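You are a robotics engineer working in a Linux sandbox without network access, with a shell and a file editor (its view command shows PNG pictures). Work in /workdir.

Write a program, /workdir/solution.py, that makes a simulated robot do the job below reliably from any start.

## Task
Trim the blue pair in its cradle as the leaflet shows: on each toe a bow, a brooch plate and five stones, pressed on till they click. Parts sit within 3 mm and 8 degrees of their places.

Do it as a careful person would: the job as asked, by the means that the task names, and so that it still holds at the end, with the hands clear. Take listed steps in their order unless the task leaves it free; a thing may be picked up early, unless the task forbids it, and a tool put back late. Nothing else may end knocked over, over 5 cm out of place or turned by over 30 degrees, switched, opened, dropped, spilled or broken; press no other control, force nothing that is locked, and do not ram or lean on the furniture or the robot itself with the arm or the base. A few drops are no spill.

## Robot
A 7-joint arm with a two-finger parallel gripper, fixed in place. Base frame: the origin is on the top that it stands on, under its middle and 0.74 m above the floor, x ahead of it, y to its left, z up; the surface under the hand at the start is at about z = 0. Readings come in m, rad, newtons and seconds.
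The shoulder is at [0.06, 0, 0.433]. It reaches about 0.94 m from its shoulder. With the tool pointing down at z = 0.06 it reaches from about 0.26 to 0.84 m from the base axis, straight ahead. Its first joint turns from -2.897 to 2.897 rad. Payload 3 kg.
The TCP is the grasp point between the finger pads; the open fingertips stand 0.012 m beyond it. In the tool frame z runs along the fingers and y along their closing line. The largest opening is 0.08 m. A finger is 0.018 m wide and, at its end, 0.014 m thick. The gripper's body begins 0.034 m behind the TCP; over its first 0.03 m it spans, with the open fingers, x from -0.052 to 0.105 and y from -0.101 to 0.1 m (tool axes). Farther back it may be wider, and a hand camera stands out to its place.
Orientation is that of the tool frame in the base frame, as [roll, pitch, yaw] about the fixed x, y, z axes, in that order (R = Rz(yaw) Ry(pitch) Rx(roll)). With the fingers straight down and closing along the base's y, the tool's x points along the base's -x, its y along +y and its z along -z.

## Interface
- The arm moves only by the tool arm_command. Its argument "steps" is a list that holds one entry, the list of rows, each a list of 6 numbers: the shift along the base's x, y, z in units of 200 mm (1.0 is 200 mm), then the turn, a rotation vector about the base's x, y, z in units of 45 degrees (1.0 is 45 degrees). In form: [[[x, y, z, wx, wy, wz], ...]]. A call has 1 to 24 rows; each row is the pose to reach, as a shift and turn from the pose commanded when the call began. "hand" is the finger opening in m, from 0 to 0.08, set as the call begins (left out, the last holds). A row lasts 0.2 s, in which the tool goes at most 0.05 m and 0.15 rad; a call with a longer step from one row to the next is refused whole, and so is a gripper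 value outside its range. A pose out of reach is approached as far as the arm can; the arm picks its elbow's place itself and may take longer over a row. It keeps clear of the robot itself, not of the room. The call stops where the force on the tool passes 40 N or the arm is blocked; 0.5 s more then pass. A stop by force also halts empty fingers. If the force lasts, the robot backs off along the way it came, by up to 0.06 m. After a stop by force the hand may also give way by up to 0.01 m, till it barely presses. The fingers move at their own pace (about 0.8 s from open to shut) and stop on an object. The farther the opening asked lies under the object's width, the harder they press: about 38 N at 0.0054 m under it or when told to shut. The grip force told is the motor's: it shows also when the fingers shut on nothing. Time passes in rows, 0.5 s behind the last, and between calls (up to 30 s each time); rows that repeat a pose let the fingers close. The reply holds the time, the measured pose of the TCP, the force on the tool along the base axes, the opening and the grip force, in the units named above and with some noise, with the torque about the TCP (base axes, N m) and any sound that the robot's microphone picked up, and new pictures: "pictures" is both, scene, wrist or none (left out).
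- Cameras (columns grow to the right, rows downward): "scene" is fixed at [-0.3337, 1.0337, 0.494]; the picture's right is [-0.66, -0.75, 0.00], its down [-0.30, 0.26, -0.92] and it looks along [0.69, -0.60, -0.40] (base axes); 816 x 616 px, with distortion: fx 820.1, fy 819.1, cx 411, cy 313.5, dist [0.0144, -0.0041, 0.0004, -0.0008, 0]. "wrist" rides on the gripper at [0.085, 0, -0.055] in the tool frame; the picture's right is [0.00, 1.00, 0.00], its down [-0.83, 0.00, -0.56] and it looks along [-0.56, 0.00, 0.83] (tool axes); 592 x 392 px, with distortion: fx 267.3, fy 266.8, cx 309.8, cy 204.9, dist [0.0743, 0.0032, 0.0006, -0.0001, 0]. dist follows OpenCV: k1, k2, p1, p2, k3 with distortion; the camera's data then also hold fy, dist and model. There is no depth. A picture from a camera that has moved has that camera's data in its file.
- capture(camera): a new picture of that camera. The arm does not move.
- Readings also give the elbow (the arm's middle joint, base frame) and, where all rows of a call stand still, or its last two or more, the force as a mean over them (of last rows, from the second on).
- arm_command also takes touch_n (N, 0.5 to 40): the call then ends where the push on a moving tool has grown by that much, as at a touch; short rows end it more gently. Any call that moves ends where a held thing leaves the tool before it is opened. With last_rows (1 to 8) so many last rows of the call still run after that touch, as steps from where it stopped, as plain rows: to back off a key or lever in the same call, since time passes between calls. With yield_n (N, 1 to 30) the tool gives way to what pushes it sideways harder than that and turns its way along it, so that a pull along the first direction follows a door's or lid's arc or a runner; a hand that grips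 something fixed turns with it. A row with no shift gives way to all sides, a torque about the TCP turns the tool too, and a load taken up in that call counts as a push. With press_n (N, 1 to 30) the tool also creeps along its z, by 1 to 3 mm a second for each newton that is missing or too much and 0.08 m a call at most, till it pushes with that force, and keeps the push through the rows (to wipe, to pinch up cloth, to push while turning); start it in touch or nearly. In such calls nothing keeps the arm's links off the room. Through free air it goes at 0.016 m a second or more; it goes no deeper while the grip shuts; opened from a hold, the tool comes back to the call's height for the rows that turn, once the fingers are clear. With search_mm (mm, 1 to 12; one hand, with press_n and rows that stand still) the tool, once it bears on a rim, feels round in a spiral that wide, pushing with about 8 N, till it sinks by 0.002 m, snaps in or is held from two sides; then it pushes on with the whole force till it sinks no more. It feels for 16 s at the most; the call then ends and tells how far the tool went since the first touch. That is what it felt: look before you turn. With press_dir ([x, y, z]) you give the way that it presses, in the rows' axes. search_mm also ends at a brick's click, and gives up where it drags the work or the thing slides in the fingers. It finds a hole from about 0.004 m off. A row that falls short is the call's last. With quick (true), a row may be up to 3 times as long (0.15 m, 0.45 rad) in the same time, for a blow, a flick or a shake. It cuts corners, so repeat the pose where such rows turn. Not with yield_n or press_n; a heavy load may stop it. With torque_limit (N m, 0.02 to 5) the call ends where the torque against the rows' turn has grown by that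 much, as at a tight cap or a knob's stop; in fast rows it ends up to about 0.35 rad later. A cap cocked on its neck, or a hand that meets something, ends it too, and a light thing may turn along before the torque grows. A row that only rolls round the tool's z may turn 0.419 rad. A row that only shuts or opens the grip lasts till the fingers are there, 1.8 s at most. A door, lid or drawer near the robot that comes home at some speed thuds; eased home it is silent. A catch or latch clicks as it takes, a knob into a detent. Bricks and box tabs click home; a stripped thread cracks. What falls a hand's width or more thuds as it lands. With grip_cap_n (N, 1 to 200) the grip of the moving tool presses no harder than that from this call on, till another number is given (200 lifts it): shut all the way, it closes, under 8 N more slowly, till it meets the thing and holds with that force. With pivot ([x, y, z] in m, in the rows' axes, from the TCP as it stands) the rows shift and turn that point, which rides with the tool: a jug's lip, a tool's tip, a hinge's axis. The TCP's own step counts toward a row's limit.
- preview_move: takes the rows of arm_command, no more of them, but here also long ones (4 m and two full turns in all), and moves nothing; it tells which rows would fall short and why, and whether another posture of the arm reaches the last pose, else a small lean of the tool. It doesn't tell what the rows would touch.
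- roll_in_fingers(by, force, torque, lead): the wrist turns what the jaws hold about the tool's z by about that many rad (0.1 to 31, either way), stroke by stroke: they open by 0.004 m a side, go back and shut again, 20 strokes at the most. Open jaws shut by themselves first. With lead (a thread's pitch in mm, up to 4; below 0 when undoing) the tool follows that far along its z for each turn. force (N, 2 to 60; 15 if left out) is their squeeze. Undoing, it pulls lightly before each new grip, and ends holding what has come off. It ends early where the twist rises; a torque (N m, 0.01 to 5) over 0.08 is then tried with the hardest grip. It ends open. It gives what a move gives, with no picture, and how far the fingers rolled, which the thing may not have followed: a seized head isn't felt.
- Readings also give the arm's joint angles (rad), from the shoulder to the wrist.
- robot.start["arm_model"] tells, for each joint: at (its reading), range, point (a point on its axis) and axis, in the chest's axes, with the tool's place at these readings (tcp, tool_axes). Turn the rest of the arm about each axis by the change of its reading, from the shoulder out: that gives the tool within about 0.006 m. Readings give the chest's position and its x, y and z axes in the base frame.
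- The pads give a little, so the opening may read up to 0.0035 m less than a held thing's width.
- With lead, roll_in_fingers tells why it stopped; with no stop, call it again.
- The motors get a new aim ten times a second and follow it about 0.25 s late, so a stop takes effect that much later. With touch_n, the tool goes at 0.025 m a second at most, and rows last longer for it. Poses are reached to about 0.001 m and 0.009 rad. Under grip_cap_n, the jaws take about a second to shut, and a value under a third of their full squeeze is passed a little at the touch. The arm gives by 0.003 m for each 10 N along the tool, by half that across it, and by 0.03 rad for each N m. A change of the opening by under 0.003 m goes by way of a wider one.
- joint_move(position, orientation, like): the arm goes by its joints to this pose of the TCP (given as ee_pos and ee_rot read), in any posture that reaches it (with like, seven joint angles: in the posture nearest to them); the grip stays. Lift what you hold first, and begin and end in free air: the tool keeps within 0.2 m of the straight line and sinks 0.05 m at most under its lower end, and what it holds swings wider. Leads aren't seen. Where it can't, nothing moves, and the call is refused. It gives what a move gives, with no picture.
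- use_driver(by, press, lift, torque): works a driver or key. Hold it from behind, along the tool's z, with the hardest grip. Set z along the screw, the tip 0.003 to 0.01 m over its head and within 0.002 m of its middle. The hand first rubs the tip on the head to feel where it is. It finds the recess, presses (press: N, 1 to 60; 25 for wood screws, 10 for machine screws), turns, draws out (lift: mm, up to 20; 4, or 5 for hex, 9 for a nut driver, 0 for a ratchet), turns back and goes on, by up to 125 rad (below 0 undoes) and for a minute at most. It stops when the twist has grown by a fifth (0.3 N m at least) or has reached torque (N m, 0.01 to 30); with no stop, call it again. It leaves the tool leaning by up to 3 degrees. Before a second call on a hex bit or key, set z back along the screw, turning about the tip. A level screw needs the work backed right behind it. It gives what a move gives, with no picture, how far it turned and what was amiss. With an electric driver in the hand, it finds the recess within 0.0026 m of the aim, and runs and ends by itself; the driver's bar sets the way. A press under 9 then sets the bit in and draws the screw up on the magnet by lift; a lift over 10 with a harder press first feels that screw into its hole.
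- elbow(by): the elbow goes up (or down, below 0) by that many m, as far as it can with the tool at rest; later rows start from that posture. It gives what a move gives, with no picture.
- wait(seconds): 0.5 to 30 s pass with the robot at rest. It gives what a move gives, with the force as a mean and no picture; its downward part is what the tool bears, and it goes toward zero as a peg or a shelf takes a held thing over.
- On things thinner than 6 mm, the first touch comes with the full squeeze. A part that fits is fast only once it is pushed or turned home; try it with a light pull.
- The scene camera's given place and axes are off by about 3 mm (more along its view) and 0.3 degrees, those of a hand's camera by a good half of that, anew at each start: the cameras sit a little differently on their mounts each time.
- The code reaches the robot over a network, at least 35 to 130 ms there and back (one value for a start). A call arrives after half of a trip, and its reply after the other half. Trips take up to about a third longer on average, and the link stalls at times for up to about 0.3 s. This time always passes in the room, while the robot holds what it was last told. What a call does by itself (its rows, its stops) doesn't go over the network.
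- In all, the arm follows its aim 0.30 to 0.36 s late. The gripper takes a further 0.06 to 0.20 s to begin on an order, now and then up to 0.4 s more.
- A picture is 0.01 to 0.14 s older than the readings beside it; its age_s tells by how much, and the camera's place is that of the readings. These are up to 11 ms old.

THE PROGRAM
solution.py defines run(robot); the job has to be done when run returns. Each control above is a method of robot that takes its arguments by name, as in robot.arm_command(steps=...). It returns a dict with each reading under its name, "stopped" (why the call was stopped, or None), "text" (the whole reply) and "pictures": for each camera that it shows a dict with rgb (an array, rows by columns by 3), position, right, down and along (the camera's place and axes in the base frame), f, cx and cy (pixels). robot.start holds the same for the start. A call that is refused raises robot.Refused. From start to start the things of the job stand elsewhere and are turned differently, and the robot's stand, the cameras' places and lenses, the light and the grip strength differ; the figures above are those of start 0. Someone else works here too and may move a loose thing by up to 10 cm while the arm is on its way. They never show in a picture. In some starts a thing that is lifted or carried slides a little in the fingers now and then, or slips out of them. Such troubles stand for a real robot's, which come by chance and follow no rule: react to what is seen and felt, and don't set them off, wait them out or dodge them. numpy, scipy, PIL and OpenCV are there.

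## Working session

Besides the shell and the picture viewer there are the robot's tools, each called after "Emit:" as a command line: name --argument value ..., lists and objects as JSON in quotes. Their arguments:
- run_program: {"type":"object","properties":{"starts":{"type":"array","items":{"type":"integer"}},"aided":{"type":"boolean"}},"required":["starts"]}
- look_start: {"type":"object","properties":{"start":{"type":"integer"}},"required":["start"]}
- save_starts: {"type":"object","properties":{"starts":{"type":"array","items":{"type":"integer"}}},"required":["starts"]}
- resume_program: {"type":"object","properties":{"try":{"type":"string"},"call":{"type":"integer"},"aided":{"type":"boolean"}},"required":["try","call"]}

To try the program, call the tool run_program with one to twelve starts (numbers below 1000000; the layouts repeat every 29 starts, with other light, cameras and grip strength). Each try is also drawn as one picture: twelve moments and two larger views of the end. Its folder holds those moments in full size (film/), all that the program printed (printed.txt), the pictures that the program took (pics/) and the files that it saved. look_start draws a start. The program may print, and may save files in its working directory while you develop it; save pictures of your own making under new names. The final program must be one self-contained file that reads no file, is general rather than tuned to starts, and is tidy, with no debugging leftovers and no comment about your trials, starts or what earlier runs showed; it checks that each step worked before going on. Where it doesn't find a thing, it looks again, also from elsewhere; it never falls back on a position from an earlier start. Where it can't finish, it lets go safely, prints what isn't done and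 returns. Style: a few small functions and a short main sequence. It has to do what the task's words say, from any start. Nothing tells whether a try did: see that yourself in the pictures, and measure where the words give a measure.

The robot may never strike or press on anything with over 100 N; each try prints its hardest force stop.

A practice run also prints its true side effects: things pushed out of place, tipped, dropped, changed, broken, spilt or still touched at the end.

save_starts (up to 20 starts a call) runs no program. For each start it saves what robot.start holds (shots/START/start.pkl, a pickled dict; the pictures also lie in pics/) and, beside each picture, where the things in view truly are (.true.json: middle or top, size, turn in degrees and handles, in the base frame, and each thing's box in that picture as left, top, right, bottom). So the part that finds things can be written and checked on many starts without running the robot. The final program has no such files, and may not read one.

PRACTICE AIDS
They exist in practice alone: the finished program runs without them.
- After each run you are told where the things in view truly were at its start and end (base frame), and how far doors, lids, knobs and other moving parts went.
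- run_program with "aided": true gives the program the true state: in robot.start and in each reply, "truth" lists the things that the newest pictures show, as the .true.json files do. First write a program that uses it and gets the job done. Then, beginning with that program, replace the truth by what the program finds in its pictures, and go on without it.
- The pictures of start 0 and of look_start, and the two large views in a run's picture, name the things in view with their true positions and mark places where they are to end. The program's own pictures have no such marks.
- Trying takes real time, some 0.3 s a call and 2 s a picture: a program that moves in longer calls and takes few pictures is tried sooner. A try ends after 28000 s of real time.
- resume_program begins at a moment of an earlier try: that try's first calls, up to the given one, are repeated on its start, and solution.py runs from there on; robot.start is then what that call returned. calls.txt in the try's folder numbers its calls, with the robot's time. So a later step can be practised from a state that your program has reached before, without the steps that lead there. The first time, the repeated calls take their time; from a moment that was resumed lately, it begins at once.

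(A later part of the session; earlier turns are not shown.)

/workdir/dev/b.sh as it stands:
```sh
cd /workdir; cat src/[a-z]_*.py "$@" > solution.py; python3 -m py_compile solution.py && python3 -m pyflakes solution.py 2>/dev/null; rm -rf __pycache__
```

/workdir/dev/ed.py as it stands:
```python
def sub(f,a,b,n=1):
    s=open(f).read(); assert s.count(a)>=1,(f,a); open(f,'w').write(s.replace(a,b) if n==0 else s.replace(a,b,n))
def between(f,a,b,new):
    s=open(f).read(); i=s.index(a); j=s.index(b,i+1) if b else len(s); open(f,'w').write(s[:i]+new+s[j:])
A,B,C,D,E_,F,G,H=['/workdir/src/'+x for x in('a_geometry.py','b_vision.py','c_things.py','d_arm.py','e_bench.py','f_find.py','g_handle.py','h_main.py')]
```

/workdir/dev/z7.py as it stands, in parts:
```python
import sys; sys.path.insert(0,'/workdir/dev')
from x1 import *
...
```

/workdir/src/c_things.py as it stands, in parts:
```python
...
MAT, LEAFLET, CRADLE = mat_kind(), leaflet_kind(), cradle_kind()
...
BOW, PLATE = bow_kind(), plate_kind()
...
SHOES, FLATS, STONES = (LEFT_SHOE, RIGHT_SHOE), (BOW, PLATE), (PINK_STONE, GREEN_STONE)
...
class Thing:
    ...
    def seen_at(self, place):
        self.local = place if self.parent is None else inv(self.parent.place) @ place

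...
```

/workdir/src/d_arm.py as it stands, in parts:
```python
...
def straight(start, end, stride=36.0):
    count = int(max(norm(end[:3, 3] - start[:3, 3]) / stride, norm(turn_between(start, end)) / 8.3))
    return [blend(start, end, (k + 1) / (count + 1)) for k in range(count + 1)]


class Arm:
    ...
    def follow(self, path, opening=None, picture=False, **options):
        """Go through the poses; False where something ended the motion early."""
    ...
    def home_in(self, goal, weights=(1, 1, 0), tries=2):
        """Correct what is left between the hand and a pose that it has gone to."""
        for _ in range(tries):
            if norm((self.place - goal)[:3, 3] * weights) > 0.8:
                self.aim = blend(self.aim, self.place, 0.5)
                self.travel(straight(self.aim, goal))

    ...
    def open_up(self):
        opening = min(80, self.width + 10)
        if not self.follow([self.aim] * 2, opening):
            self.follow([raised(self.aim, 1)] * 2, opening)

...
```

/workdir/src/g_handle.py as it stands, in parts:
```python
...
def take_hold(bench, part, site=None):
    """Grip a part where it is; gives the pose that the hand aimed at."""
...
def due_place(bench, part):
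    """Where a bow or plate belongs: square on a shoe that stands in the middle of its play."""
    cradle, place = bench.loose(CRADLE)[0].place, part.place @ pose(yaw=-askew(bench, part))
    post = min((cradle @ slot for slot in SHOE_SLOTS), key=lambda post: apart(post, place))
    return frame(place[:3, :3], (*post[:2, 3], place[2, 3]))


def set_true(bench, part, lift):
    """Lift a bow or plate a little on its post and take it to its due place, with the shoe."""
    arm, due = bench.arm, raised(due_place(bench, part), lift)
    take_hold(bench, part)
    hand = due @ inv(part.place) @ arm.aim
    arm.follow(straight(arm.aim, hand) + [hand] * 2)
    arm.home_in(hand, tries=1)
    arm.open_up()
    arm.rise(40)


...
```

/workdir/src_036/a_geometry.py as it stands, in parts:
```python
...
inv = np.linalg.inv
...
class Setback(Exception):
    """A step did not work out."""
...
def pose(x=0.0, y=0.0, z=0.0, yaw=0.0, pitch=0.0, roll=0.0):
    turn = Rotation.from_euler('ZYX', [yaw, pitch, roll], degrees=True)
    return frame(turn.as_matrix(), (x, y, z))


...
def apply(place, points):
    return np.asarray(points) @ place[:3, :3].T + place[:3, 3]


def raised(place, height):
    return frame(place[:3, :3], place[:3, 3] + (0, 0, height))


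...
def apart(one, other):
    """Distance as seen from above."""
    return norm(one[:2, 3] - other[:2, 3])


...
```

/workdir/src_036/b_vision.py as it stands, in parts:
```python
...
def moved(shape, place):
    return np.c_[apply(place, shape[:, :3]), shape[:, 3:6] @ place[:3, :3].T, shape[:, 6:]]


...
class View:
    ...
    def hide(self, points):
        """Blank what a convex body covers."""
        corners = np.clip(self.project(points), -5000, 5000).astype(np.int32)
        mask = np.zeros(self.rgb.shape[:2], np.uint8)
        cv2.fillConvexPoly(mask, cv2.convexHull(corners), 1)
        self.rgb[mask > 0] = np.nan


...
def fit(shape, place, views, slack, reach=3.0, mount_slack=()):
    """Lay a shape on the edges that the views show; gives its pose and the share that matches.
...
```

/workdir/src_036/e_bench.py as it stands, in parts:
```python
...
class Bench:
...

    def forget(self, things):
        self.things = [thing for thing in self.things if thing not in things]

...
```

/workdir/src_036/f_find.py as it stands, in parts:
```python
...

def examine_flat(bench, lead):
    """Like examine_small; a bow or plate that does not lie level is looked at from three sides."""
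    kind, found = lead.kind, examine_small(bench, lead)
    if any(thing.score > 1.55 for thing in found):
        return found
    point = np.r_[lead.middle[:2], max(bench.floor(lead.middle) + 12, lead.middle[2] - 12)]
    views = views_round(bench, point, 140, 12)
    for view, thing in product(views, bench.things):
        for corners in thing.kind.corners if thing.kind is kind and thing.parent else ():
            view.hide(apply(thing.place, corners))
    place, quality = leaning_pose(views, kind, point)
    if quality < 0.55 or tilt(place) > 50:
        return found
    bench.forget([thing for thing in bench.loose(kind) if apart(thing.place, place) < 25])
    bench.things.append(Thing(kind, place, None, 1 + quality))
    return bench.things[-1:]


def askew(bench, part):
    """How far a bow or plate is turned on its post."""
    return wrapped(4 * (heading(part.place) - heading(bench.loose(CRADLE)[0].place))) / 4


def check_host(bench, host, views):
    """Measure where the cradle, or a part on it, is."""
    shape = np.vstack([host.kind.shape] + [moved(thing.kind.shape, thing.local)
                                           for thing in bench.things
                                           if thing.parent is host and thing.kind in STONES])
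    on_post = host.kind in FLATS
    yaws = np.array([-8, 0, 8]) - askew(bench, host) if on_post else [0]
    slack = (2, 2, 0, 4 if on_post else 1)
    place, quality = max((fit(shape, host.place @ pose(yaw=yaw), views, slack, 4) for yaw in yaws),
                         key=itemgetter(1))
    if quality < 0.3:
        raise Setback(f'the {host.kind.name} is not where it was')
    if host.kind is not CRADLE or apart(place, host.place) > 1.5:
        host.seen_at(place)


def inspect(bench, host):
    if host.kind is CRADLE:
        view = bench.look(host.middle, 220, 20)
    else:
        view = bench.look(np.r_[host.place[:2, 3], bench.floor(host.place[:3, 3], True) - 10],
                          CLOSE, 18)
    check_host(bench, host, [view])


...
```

```bash
cd /workdir && rm -rf src_037 && cp -r src src_037 && cat > /tmp/e.py <<'EOF'
import sys; sys.path.insert(0,'/workdir/dev')
from ed import *
sub(F,'''def examine_flat(bench, lead):''','''def blank_out(views, things):
    for view, thing in product(views, things):
        for corners in apply(thing.place, thing.kind.corners):
            view.hide(corners)


def examine_flat(bench, lead):''')
sub(F,"""    for view, thing in product(views, bench.things):
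        for corners in thing.kind.corners if thing.kind is kind and thing.parent else ():
            view.hide(apply(thing.place, corners))
""","""    blank_out(views, [thing for thing in bench.things if thing.kind is kind and thing.parent])
""")
between(F,'def check_host(','def inspect(','''def note_on_post(part, place):
    """A bow or plate can only turn on its post: where it has shifted, its shoe has."""
    shoe = part.parent if part.kind is BOW else part.parent.parent
    shoe.seen_at(pose(*(place - part.place)[:3, 3]) @ shoe.place)
    part.seen_at(place)


def check_host(bench, host, views):
    """Measure where the cradle, or a part on it, is. A plate's stones help; a bow's plate hides."""
    riders, on_post = bench.riders(host), host.kind in FLATS
    stones = riders if host.kind is PLATE else []
    shape = np.vstack([host.kind.shape] + [moved(one.kind.shape, one.local) for one in stones])
    if host.kind is BOW:
        blank_out(views, riders)
    yaws = np.array([-8, 0, 8]) - askew(bench, host) if on_post else [0]
    slack = (2, 2, 0, 4 if on_post else 1)
    place, quality = max((fit(shape, host.place @ pose(yaw=yaw), views, slack, 4) for yaw in yaws),
                         key=itemgetter(1))
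    if quality < 0.3:
        raise Setback(f'the {host.kind.name} is not where it was')
    if on_post:
        note_on_post(host, place)
    elif host.kind is not CRADLE or apart(place, host.place) > 1.5:
        host.seen_at(place)


''')
sub(E_,'''    def forget(self, things):''','''    def riders(self, host):
        """What sits on a thing, and what sits on that."""
        direct = [thing for thing in self.things if thing.parent is host]
        return direct + [rider for thing in direct for rider in self.riders(thing)]

    def forget(self, things):''')
sub(G,'''    arm, due = bench.arm, raised(due_place(bench, part), lift)
    take_hold(bench, part)
    hand = due @ inv(part.place) @ arm.aim
    arm.follow(straight(arm.aim, hand) + [hand] * 2)
    arm.home_in(hand, tries=1)
    arm.open_up()
''','''    arm, due = bench.arm, due_place(bench, part)
    take_hold(bench, part)
    hand = raised(due, lift) @ inv(part.place) @ arm.aim
    arm.follow(straight(arm.aim, hand) + [hand] * 2)
    arm.home_in(hand, tries=1)
    arm.open_up()
    note_on_post(part, due)
''')
EOF
python3 /tmp/e.py; awk 'length>100 {print FILENAME": "FNR": "$0}' src/*.py; python3 dev/z7.py; sh dev/b.sh; python3 dev/lint.py
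```

```text
[0, 0, 0, 0]
 []
[ 4.2  4.2 59.3 45.   0.   0. ]
[  4.2  -4.2  59.3 -45.    0.    0. ]
[  0.    0.   67.3 -30.    0.    0. ]
{'position': [0.49894607538880853, 0.09912791181479833, 0.33], 'orientation': [-3.141592653589793, 0.0, -2.1340886226078615], 'like': [np.float64(0.2221058675844835), 0, 0, 2.5, 0, 0.6, np.float64(-0.7853981633974488)]}
[664.7 325.3  58.   75.    0.    0. ]
the centre stone did not go home
[ 484.4  194.5    9.  -165.     0.     0. ]
[400. 200.  60.  -0.   0.   0.]
long scan 34
long pick_options 28
retire unused {'attempt'}
unused def __init__
unused def __post_init__
unused def __init__
unused def __init__
long route 33
undefined set()
blank runs 0 trailing 0 "se 'Both shoes are trimmed.')\n"
```

```bash
cd /workdir && cat > dev/creep2.py <<'EOF'


CREEP = 1.2
_straighten = straighten
def straighten(bench, parts, lift, limit, attempt): return _straighten(bench, parts, lift, limit - 1.5, attempt)
EOF
sh dev/b.sh dev/log.py dev/creep2.py
```

```text
(no output)
```

Emit:
run_program --starts '[418,157,414,167,170,172,143]' --aided true

```text
start 418: the program ran to its end; ended at 1000 s after 554 calls; force stops 1, the hardest at 40 N; side effects: none; picture: runs/038_start418/film.png
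truly, at the start (base frame, m): shoe cradle middle [0.342, 0.226, 0.027], turned -98.0 degrees; blue left shoe middle [0.392, -0.163, 0.063], turned 84.0 degrees; blue right shoe middle [0.391, -0.023, 0.063], turned -92.0 degrees; white bow middle [0.23, 0.58, 0.024], turned -90.0 degrees; gold brooch plate middle [0.373, 0.58, 0.025], turned -90.0 degrees; white bow middle [0.298, 0.58, 0.024], turned -90.0 degrees; gold brooch plate middle [0.447, 0.58, 0.025], turned -90.0 degrees; pink stone middle [0.025, 0.387, 0.006], turned 27.0 degrees; pink stone middle [0.388, 0.656, 0.015], turned 33.0 degrees; pink stone middle [0.186, 0.633, 0.015], turned -29.0 degrees; pink stone middle [0.507, 0.596, 0.015], turned 145.0 degrees; green centre stone middle [0.205, 0.503, 0.018], turned -159.0 degrees; pink stone middle [0.476, 0.673, 0.015], turned 71.0 degrees; pink stone middle [0.22, 0.443, 0.015], turned -164.0 degrees; pink stone middle [0.444, 0.465, 0.015], turned 163.0 degrees; pink stone middle [0.466, 0.413, 0.015], turned -3.0 degrees
truly, at the end (base frame, m): shoe cradle middle [0.342, 0.226, 0.027], turned -99.0 degrees; blue left shoe middle [0.332, 0.17, 0.081], turned 81.0 degrees; blue right shoe middle [0.349, 0.283, 0.081], turned 82.0 degrees; white bow middle [0.276, 0.178, 0.075], turned -98.0 degrees; gold brooch plate middle [0.276, 0.178, 0.082], turned 172.0 degrees; white bow middle [0.293, 0.291, 0.075], turned -98.0 degrees; gold brooch plate middle [0.293, 0.29, 0.082], turned 171.0 degrees; pink stone middle [0.266, 0.192, 0.087], turned -104.0 degrees; pink stone middle [0.283, 0.304, 0.087], turned -6.0 degrees; pink stone middle [0.307, 0.3, 0.087], turned -15.0 degrees; pink stone middle [0.28, 0.28, 0.087], turned 170.0 degrees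; green centre stone middle [0.276, 0.178, 0.09], turned 148.0 degrees; pink stone middle [0.303, 0.277, 0.087], turned -14.0 degrees; pink stone middle [0.262, 0.168, 0.087], turned -175.0 degrees; pink stone middle [0.29, 0.188, 0.087], turned 14.0 degrees; green centre stone middle [0.294, 0.291, 0.09], turned -107.0 degrees
Both shoes are trimmed.
cpu 230 calls 555

start 157: the program ran to its end; ended at 836 s after 413 calls; force stops 0; side effects: none; picture: runs/038_start157/film.png
truly, at the start (base frame, m): shoe cradle middle [0.342, 0.226, 0.027], turned -98.0 degrees; blue left shoe middle [0.392, -0.163, 0.063], turned 84.0 degrees; blue right shoe middle [0.391, -0.023, 0.063], turned -92.0 degrees; white bow middle [0.23, 0.58, 0.024], turned -90.0 degrees; gold brooch plate middle [0.373, 0.58, 0.025], turned -90.0 degrees; white bow middle [0.298, 0.58, 0.024], turned -90.0 degrees; gold brooch plate middle [0.447, 0.58, 0.025], turned -90.0 degrees; pink stone middle [0.025, 0.387, 0.006], turned 27.0 degrees; pink stone middle [0.388, 0.656, 0.015], turned 33.0 degrees; pink stone middle [0.186, 0.633, 0.015], turned -29.0 degrees; pink stone middle [0.507, 0.596, 0.015], turned 145.0 degrees; green centre stone middle [0.205, 0.503, 0.018], turned -159.0 degrees; pink stone middle [0.476, 0.673, 0.015], turned 71.0 degrees; pink stone middle [0.22, 0.443, 0.015], turned -164.0 degrees; pink stone middle [0.444, 0.465, 0.015], turned 163.0 degrees; pink stone middle [0.466, 0.413, 0.015], turned -3.0 degrees
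truly, at the end (base frame, m): shoe cradle middle [0.342, 0.226, 0.027], turned -98.0 degrees; blue left shoe middle [0.331, 0.171, 0.081], turned 82.0 degrees; blue right shoe middle [0.348, 0.281, 0.081], turned 81.0 degrees; white bow middle [0.276, 0.179, 0.075], turned -98.0 degrees; gold brooch plate middle [0.275, 0.178, 0.082], turned 172.0 degrees; white bow middle [0.293, 0.29, 0.075], turned -98.0 degrees; gold brooch plate middle [0.293, 0.29, 0.082], turned 172.0 degrees; pink stone middle [0.289, 0.189, 0.087], turned -106.0 degrees; pink stone middle [0.306, 0.3, 0.087], turned 100.0 degrees; pink stone middle [0.303, 0.276, 0.087], turned -52.0 degrees; pink stone middle [0.282, 0.303, 0.087], turned -103.0 degrees; green centre stone middle [0.275, 0.179, 0.09], turned 178.0 degrees; pink stone middle [0.279, 0.279, 0.087], turned -102.0 degrees; pink stone middle [0.262, 0.168, 0.087], turned 80.0 degrees; pink stone middle [0.265, 0.192, 0.087], turned 19.0 degrees; green centre stone middle [0.292, 0.29, 0.09], turned -91.0 degrees
Both shoes are trimmed.
cpu 244 calls 414

start 414: the program ran to its end; ended at 947 s after 514 calls; force stops 0; side effects: none; picture: runs/038_start414/film.png
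truly, at the start (base frame, m): shoe cradle middle [0.413, 0.186, 0.027], turned 179.0 degrees; blue left shoe middle [0.449, -0.15, 0.063], turned -88.0 degrees; blue right shoe middle [0.365, -0.037, 0.063], turned 95.0 degrees; white bow middle [0.23, 0.58, 0.024], turned -90.0 degrees; gold brooch plate middle [0.373, 0.58, 0.025], turned -90.0 degrees; white bow middle [0.298, 0.58, 0.024], turned -90.0 degrees; gold brooch plate middle [0.447, 0.58, 0.025], turned -90.0 degrees; pink stone middle [0.441, 0.419, 0.015], turned -51.0 degrees; pink stone middle [0.48, 0.441, 0.015], turned -17.0 degrees; pink stone middle [0.144, 0.456, 0.006], turned -44.0 degrees; pink stone middle [0.305, 0.639, 0.015], turned 7.0 degrees; green centre stone middle [0.206, 0.643, 0.018], turned -17.0 degrees; pink stone middle [0.199, 0.469, 0.015], turned 2.0 degrees; pink stone middle [0.311, 0.364, 0.015], turned 21.0 degrees; pink stone middle [0.228, 0.207, 0.015], turned 109.0 degrees; pink stone middle [0.23, 0.368, 0.015], turned -118.0 degrees
truly, at the end (base frame, m): shoe cradle middle [0.413, 0.186, 0.027], turned 179.0 degrees; blue left shoe middle [0.357, 0.188, 0.081], turned 0.0 degrees; blue right shoe middle [0.47, 0.186, 0.081], turned -1.0 degrees; white bow middle [0.357, 0.244, 0.075], turned -180.0 degrees; gold brooch plate middle [0.357, 0.245, 0.082], turned -91.0 degrees; white bow middle [0.471, 0.242, 0.075], turned 179.0 degrees; gold brooch plate middle [0.471, 0.243, 0.082], turned -91.0 degrees; pink stone middle [0.483, 0.254, 0.087], turned -34.0 degrees; pink stone middle [0.459, 0.255, 0.087], turned -60.0 degrees; pink stone middle [0.345, 0.233, 0.087], turned 1.0 degrees; pink stone middle [0.458, 0.231, 0.087], turned -12.0 degrees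; green centre stone middle [0.471, 0.242, 0.09], turned -63.0 degrees; pink stone middle [0.345, 0.257, 0.087], turned -48.0 degrees; pink stone middle [0.369, 0.233, 0.087], turned -53.0 degrees; pink stone middle [0.482, 0.23, 0.087], turned -108.0 degrees; pink stone middle [0.369, 0.257, 0.087], turned -71.0 degrees
Both shoes are trimmed.
cpu 158 calls 515

start 167: the program ran to its end; ended at 727 s after 366 calls; force stops 0; side effects: none; picture: runs/038_start167/film.png
truly, at the start (base frame, m): shoe cradle middle [0.375, 0.22, 0.027], turned -90.0 degrees; blue left shoe middle [0.369, -0.115, 0.063], turned 90.0 degrees; blue right shoe middle [0.368, 0.0, 0.063], turned 90.0 degrees; white bow middle [0.23, 0.58, 0.024], turned -90.0 degrees; gold brooch plate middle [0.373, 0.58, 0.025], turned -90.0 degrees; white bow middle [0.298, 0.58, 0.024], turned -90.0 degrees; gold brooch plate middle [0.447, 0.58, 0.025], turned -90.0 degrees; pink stone middle [0.157, 0.514, 0.015], turned 128.0 degrees; pink stone middle [0.456, 0.418, 0.015], turned 130.0 degrees; pink stone middle [0.428, 0.64, 0.015], turned 129.0 degrees; pink stone middle [0.516, 0.5, 0.015], turned -1.0 degrees; green centre stone middle [0.283, 0.067, 0.018], turned -15.0 degrees; pink stone middle [0.519, 0.369, 0.015], turned -27.0 degrees; pink stone middle [0.16, 0.415, 0.015], turned -179.0 degrees; pink stone middle [0.241, 0.657, 0.015], turned -131.0 degrees; pink stone middle [0.359, 0.426, 0.015], turned 64.0 degrees
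truly, at the end (base frame, m): shoe cradle middle [0.375, 0.22, 0.027], turned -90.0 degrees; blue left shoe middle [0.374, 0.165, 0.081], turned 91.0 degrees; blue right shoe middle [0.373, 0.277, 0.081], turned 90.0 degrees; white bow middle [0.318, 0.163, 0.075], turned -89.0 degrees; gold brooch plate middle [0.317, 0.163, 0.082], turned -180.0 degrees; white bow middle [0.316, 0.277, 0.075], turned -90.0 degrees; gold brooch plate middle [0.316, 0.277, 0.082], turned -180.0 degrees; pink stone middle [0.305, 0.175, 0.087], turned 25.0 degrees; pink stone middle [0.304, 0.265, 0.087], turned 115.0 degrees; pink stone middle [0.328, 0.289, 0.087], turned 31.0 degrees; green centre stone middle [0.316, 0.277, 0.09], turned 30.0 degrees; pink stone middle [0.328, 0.265, 0.087], turned -73.0 degrees; pink stone middle [0.305, 0.151, 0.087], turned -164.0 degrees; pink stone middle [0.304, 0.289, 0.087], turned 155.0 degrees; pink stone middle [0.329, 0.175, 0.087], turned 33.0 degrees; green centre stone middle [0.318, 0.164, 0.09], turned -8.0 degrees
Both shoes are trimmed.
cpu 151 calls 367

start 170: the program ran to its end; ended at 1059 s after 558 calls; force stops 0; side effects: none; picture: runs/038_start170/film.png
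truly, at the start (base frame, m): shoe cradle middle [0.375, 0.22, 0.027], turned -90.0 degrees; blue left shoe middle [0.321, -0.161, 0.063], turned 92.0 degrees; blue right shoe middle [0.42, -0.009, 0.063], turned 69.0 degrees; white bow middle [0.23, 0.58, 0.024], turned -90.0 degrees; gold brooch plate middle [0.373, 0.58, 0.025], turned -90.0 degrees; white bow middle [0.298, 0.58, 0.024], turned -90.0 degrees; gold brooch plate middle [0.447, 0.58, 0.025], turned -90.0 degrees; pink stone middle [0.148, 0.428, 0.006], turned -89.0 degrees; pink stone middle [0.389, 0.504, 0.015], turned -166.0 degrees; pink stone middle [0.237, 0.452, 0.015], turned 174.0 degrees; pink stone middle [0.367, 0.361, 0.015], turned 15.0 degrees; green centre stone middle [0.178, 0.224, 0.018], turned 96.0 degrees; pink stone middle [0.519, 0.443, 0.015], turned 3.0 degrees; pink stone middle [0.263, 0.48, 0.015], turned 153.0 degrees; pink stone middle [0.33, 0.402, 0.015], turned -160.0 degrees; pink stone middle [0.517, 0.415, 0.015], turned -89.0 degrees
truly, at the end (base frame, m): shoe cradle middle [0.375, 0.22, 0.027], turned -90.0 degrees; blue left shoe middle [0.373, 0.164, 0.081], turned 90.0 degrees; blue right shoe middle [0.374, 0.277, 0.081], turned 90.0 degrees; white bow middle [0.317, 0.163, 0.075], turned -89.0 degrees; gold brooch plate middle [0.317, 0.163, 0.082], turned 0.0 degrees; white bow middle [0.317, 0.277, 0.075], turned -89.0 degrees; gold brooch plate middle [0.317, 0.277, 0.082], turned 0.0 degrees; pink stone middle [0.329, 0.289, 0.087], turned 150.0 degrees; pink stone middle [0.305, 0.289, 0.087], turned 149.0 degrees; pink stone middle [0.305, 0.151, 0.087], turned -156.0 degrees; green centre stone middle [0.317, 0.277, 0.09], turned 139.0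 degrees; pink stone middle [0.329, 0.265, 0.087], turned 123.0 degrees; pink stone middle [0.329, 0.175, 0.087], turned -177.0 degrees; pink stone middle [0.305, 0.175, 0.087], turned 48.0 degrees; pink stone middle [0.305, 0.265, 0.087], turned -165.0 degrees; green centre stone middle [0.316, 0.163, 0.09], turned 73.0 degrees
Both shoes are trimmed.
cpu 297 calls 559

start 172: the program ran to its end; ended at 863 s after 478 calls; force stops 1, the hardest at 40 N; side effects: none; picture: runs/038_start172/film.png
truly, at the start (base frame, m): shoe cradle middle [0.393, -0.088, 0.027], turned -135.0 degrees; blue left shoe middle [0.268, -0.382, 0.061], turned 42.0 degrees; blue right shoe middle [0.296, -0.225, 0.063], turned 45.0 degrees; white bow middle [0.608, 0.283, 0.024], turned -135.0 degrees; gold brooch plate middle [0.709, 0.182, 0.025], turned -135.0 degrees; white bow middle [0.656, 0.235, 0.024], turned -135.0 degrees; gold brooch plate middle [0.762, 0.129, 0.025], turned -135.0 degrees; pink stone middle [0.569, 0.133, 0.015], turned 44.0 degrees; pink stone middle [0.581, -0.055, 0.015], turned -24.0 degrees; pink stone middle [0.712, 0.282, 0.015], turned -180.0 degrees; pink stone middle [0.525, 0.068, 0.015], turned -107.0 degrees; green centre stone middle [0.317, 0.22, 0.009], turned 44.0 degrees; pink stone middle [0.675, 0.095, 0.015], turned 142.0 degrees; pink stone middle [0.75, 0.254, 0.015], turned 61.0 degrees; pink stone middle [0.553, 0.006, 0.015], turned 29.0 degrees; pink stone middle [0.628, 0.018, 0.015], turned -19.0 degrees
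truly, at the end (base frame, m): shoe cradle middle [0.393, -0.088, 0.027], turned -135.0 degrees; blue left shoe middle [0.353, -0.127, 0.081], turned 46.0 degrees; blue right shoe middle [0.432, -0.047, 0.081], turned 45.0 degrees; white bow middle [0.312, -0.088, 0.075], turned -136.0 degrees; gold brooch plate middle [0.312, -0.088, 0.082], turned 135.0 degrees; white bow middle [0.392, -0.006, 0.075], turned -134.0 degrees; gold brooch plate middle [0.392, -0.007, 0.082], turned 135.0 degrees; pink stone middle [0.312, -0.105, 0.087], turned 26.0 degrees; pink stone middle [0.295, -0.088, 0.087], turned 173.0 degrees; pink stone middle [0.375, -0.007, 0.087], turned -150.0 degrees; pink stone middle [0.329, -0.088, 0.087], turned 177.0 degrees; green centre stone middle [0.392, -0.006, 0.09], turned -1.0 degrees; pink stone middle [0.392, 0.01, 0.087], turned 110.0 degrees; pink stone middle [0.392, -0.024, 0.087], turned 16.0 degrees; pink stone middle [0.312, -0.071, 0.087], turned 105.0 degrees; pink stone middle [0.409, -0.007, 0.087], turned -4.0 degrees
Both shoes are trimmed.
cpu 185 calls 479

start 143: the program ran to its end; ended at 952 s after 488 calls; force stops 0; side effects: none; picture: runs/038_start143/film.png
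truly, at the start (base frame, m): shoe cradle middle [0.393, -0.088, 0.027], turned -135.0 degrees; blue left shoe middle [0.268, -0.382, 0.061], turned 42.0 degrees; blue right shoe middle [0.296, -0.225, 0.063], turned 45.0 degrees; white bow middle [0.608, 0.283, 0.024], turned -135.0 degrees; gold brooch plate middle [0.709, 0.182, 0.025], turned -135.0 degrees; white bow middle [0.656, 0.235, 0.024], turned -135.0 degrees; gold brooch plate middle [0.762, 0.129, 0.025], turned -135.0 degrees; pink stone middle [0.569, 0.133, 0.015], turned 44.0 degrees; pink stone middle [0.581, -0.055, 0.015], turned -24.0 degrees; pink stone middle [0.712, 0.282, 0.015], turned -180.0 degrees; pink stone middle [0.525, 0.068, 0.015], turned -107.0 degrees; green centre stone middle [0.317, 0.22, 0.009], turned 44.0 degrees; pink stone middle [0.675, 0.095, 0.015], turned 142.0 degrees; pink stone middle [0.75, 0.254, 0.015], turned 61.0 degrees; pink stone middle [0.553, 0.006, 0.015], turned 29.0 degrees; pink stone middle [0.628, 0.018, 0.015], turned -19.0 degrees
truly, at the end (base frame, m): shoe cradle middle [0.394, -0.088, 0.027], turned -135.0 degrees; blue left shoe middle [0.353, -0.126, 0.081], turned 45.0 degrees; blue right shoe middle [0.432, -0.046, 0.081], turned 46.0 degrees; white bow middle [0.313, -0.086, 0.075], turned -134.0 degrees; gold brooch plate middle [0.312, -0.087, 0.082], turned -46.0 degrees; white bow middle [0.392, -0.006, 0.075], turned -134.0 degrees; gold brooch plate middle [0.392, -0.007, 0.082], turned -45.0 degrees; pink stone middle [0.313, -0.07, 0.087], turned 28.0 degrees; pink stone middle [0.329, -0.087, 0.087], turned 168.0 degrees; pink stone middle [0.409, -0.007, 0.087], turned -115.0 degrees; green centre stone middle [0.392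, -0.007, 0.09], turned -1.0 degrees; pink stone middle [0.392, -0.024, 0.087], turned 126.0 degrees; pink stone middle [0.392, 0.01, 0.087], turned 2.0 degrees; pink stone middle [0.295, -0.086, 0.087], turned 28.0 degrees; pink stone middle [0.375, -0.007, 0.087], turned 56.0 degrees; green centre stone middle [0.312, -0.086, 0.09], turned 73.0 degrees
Both shoes are trimmed.
cpu 244 calls 489
```

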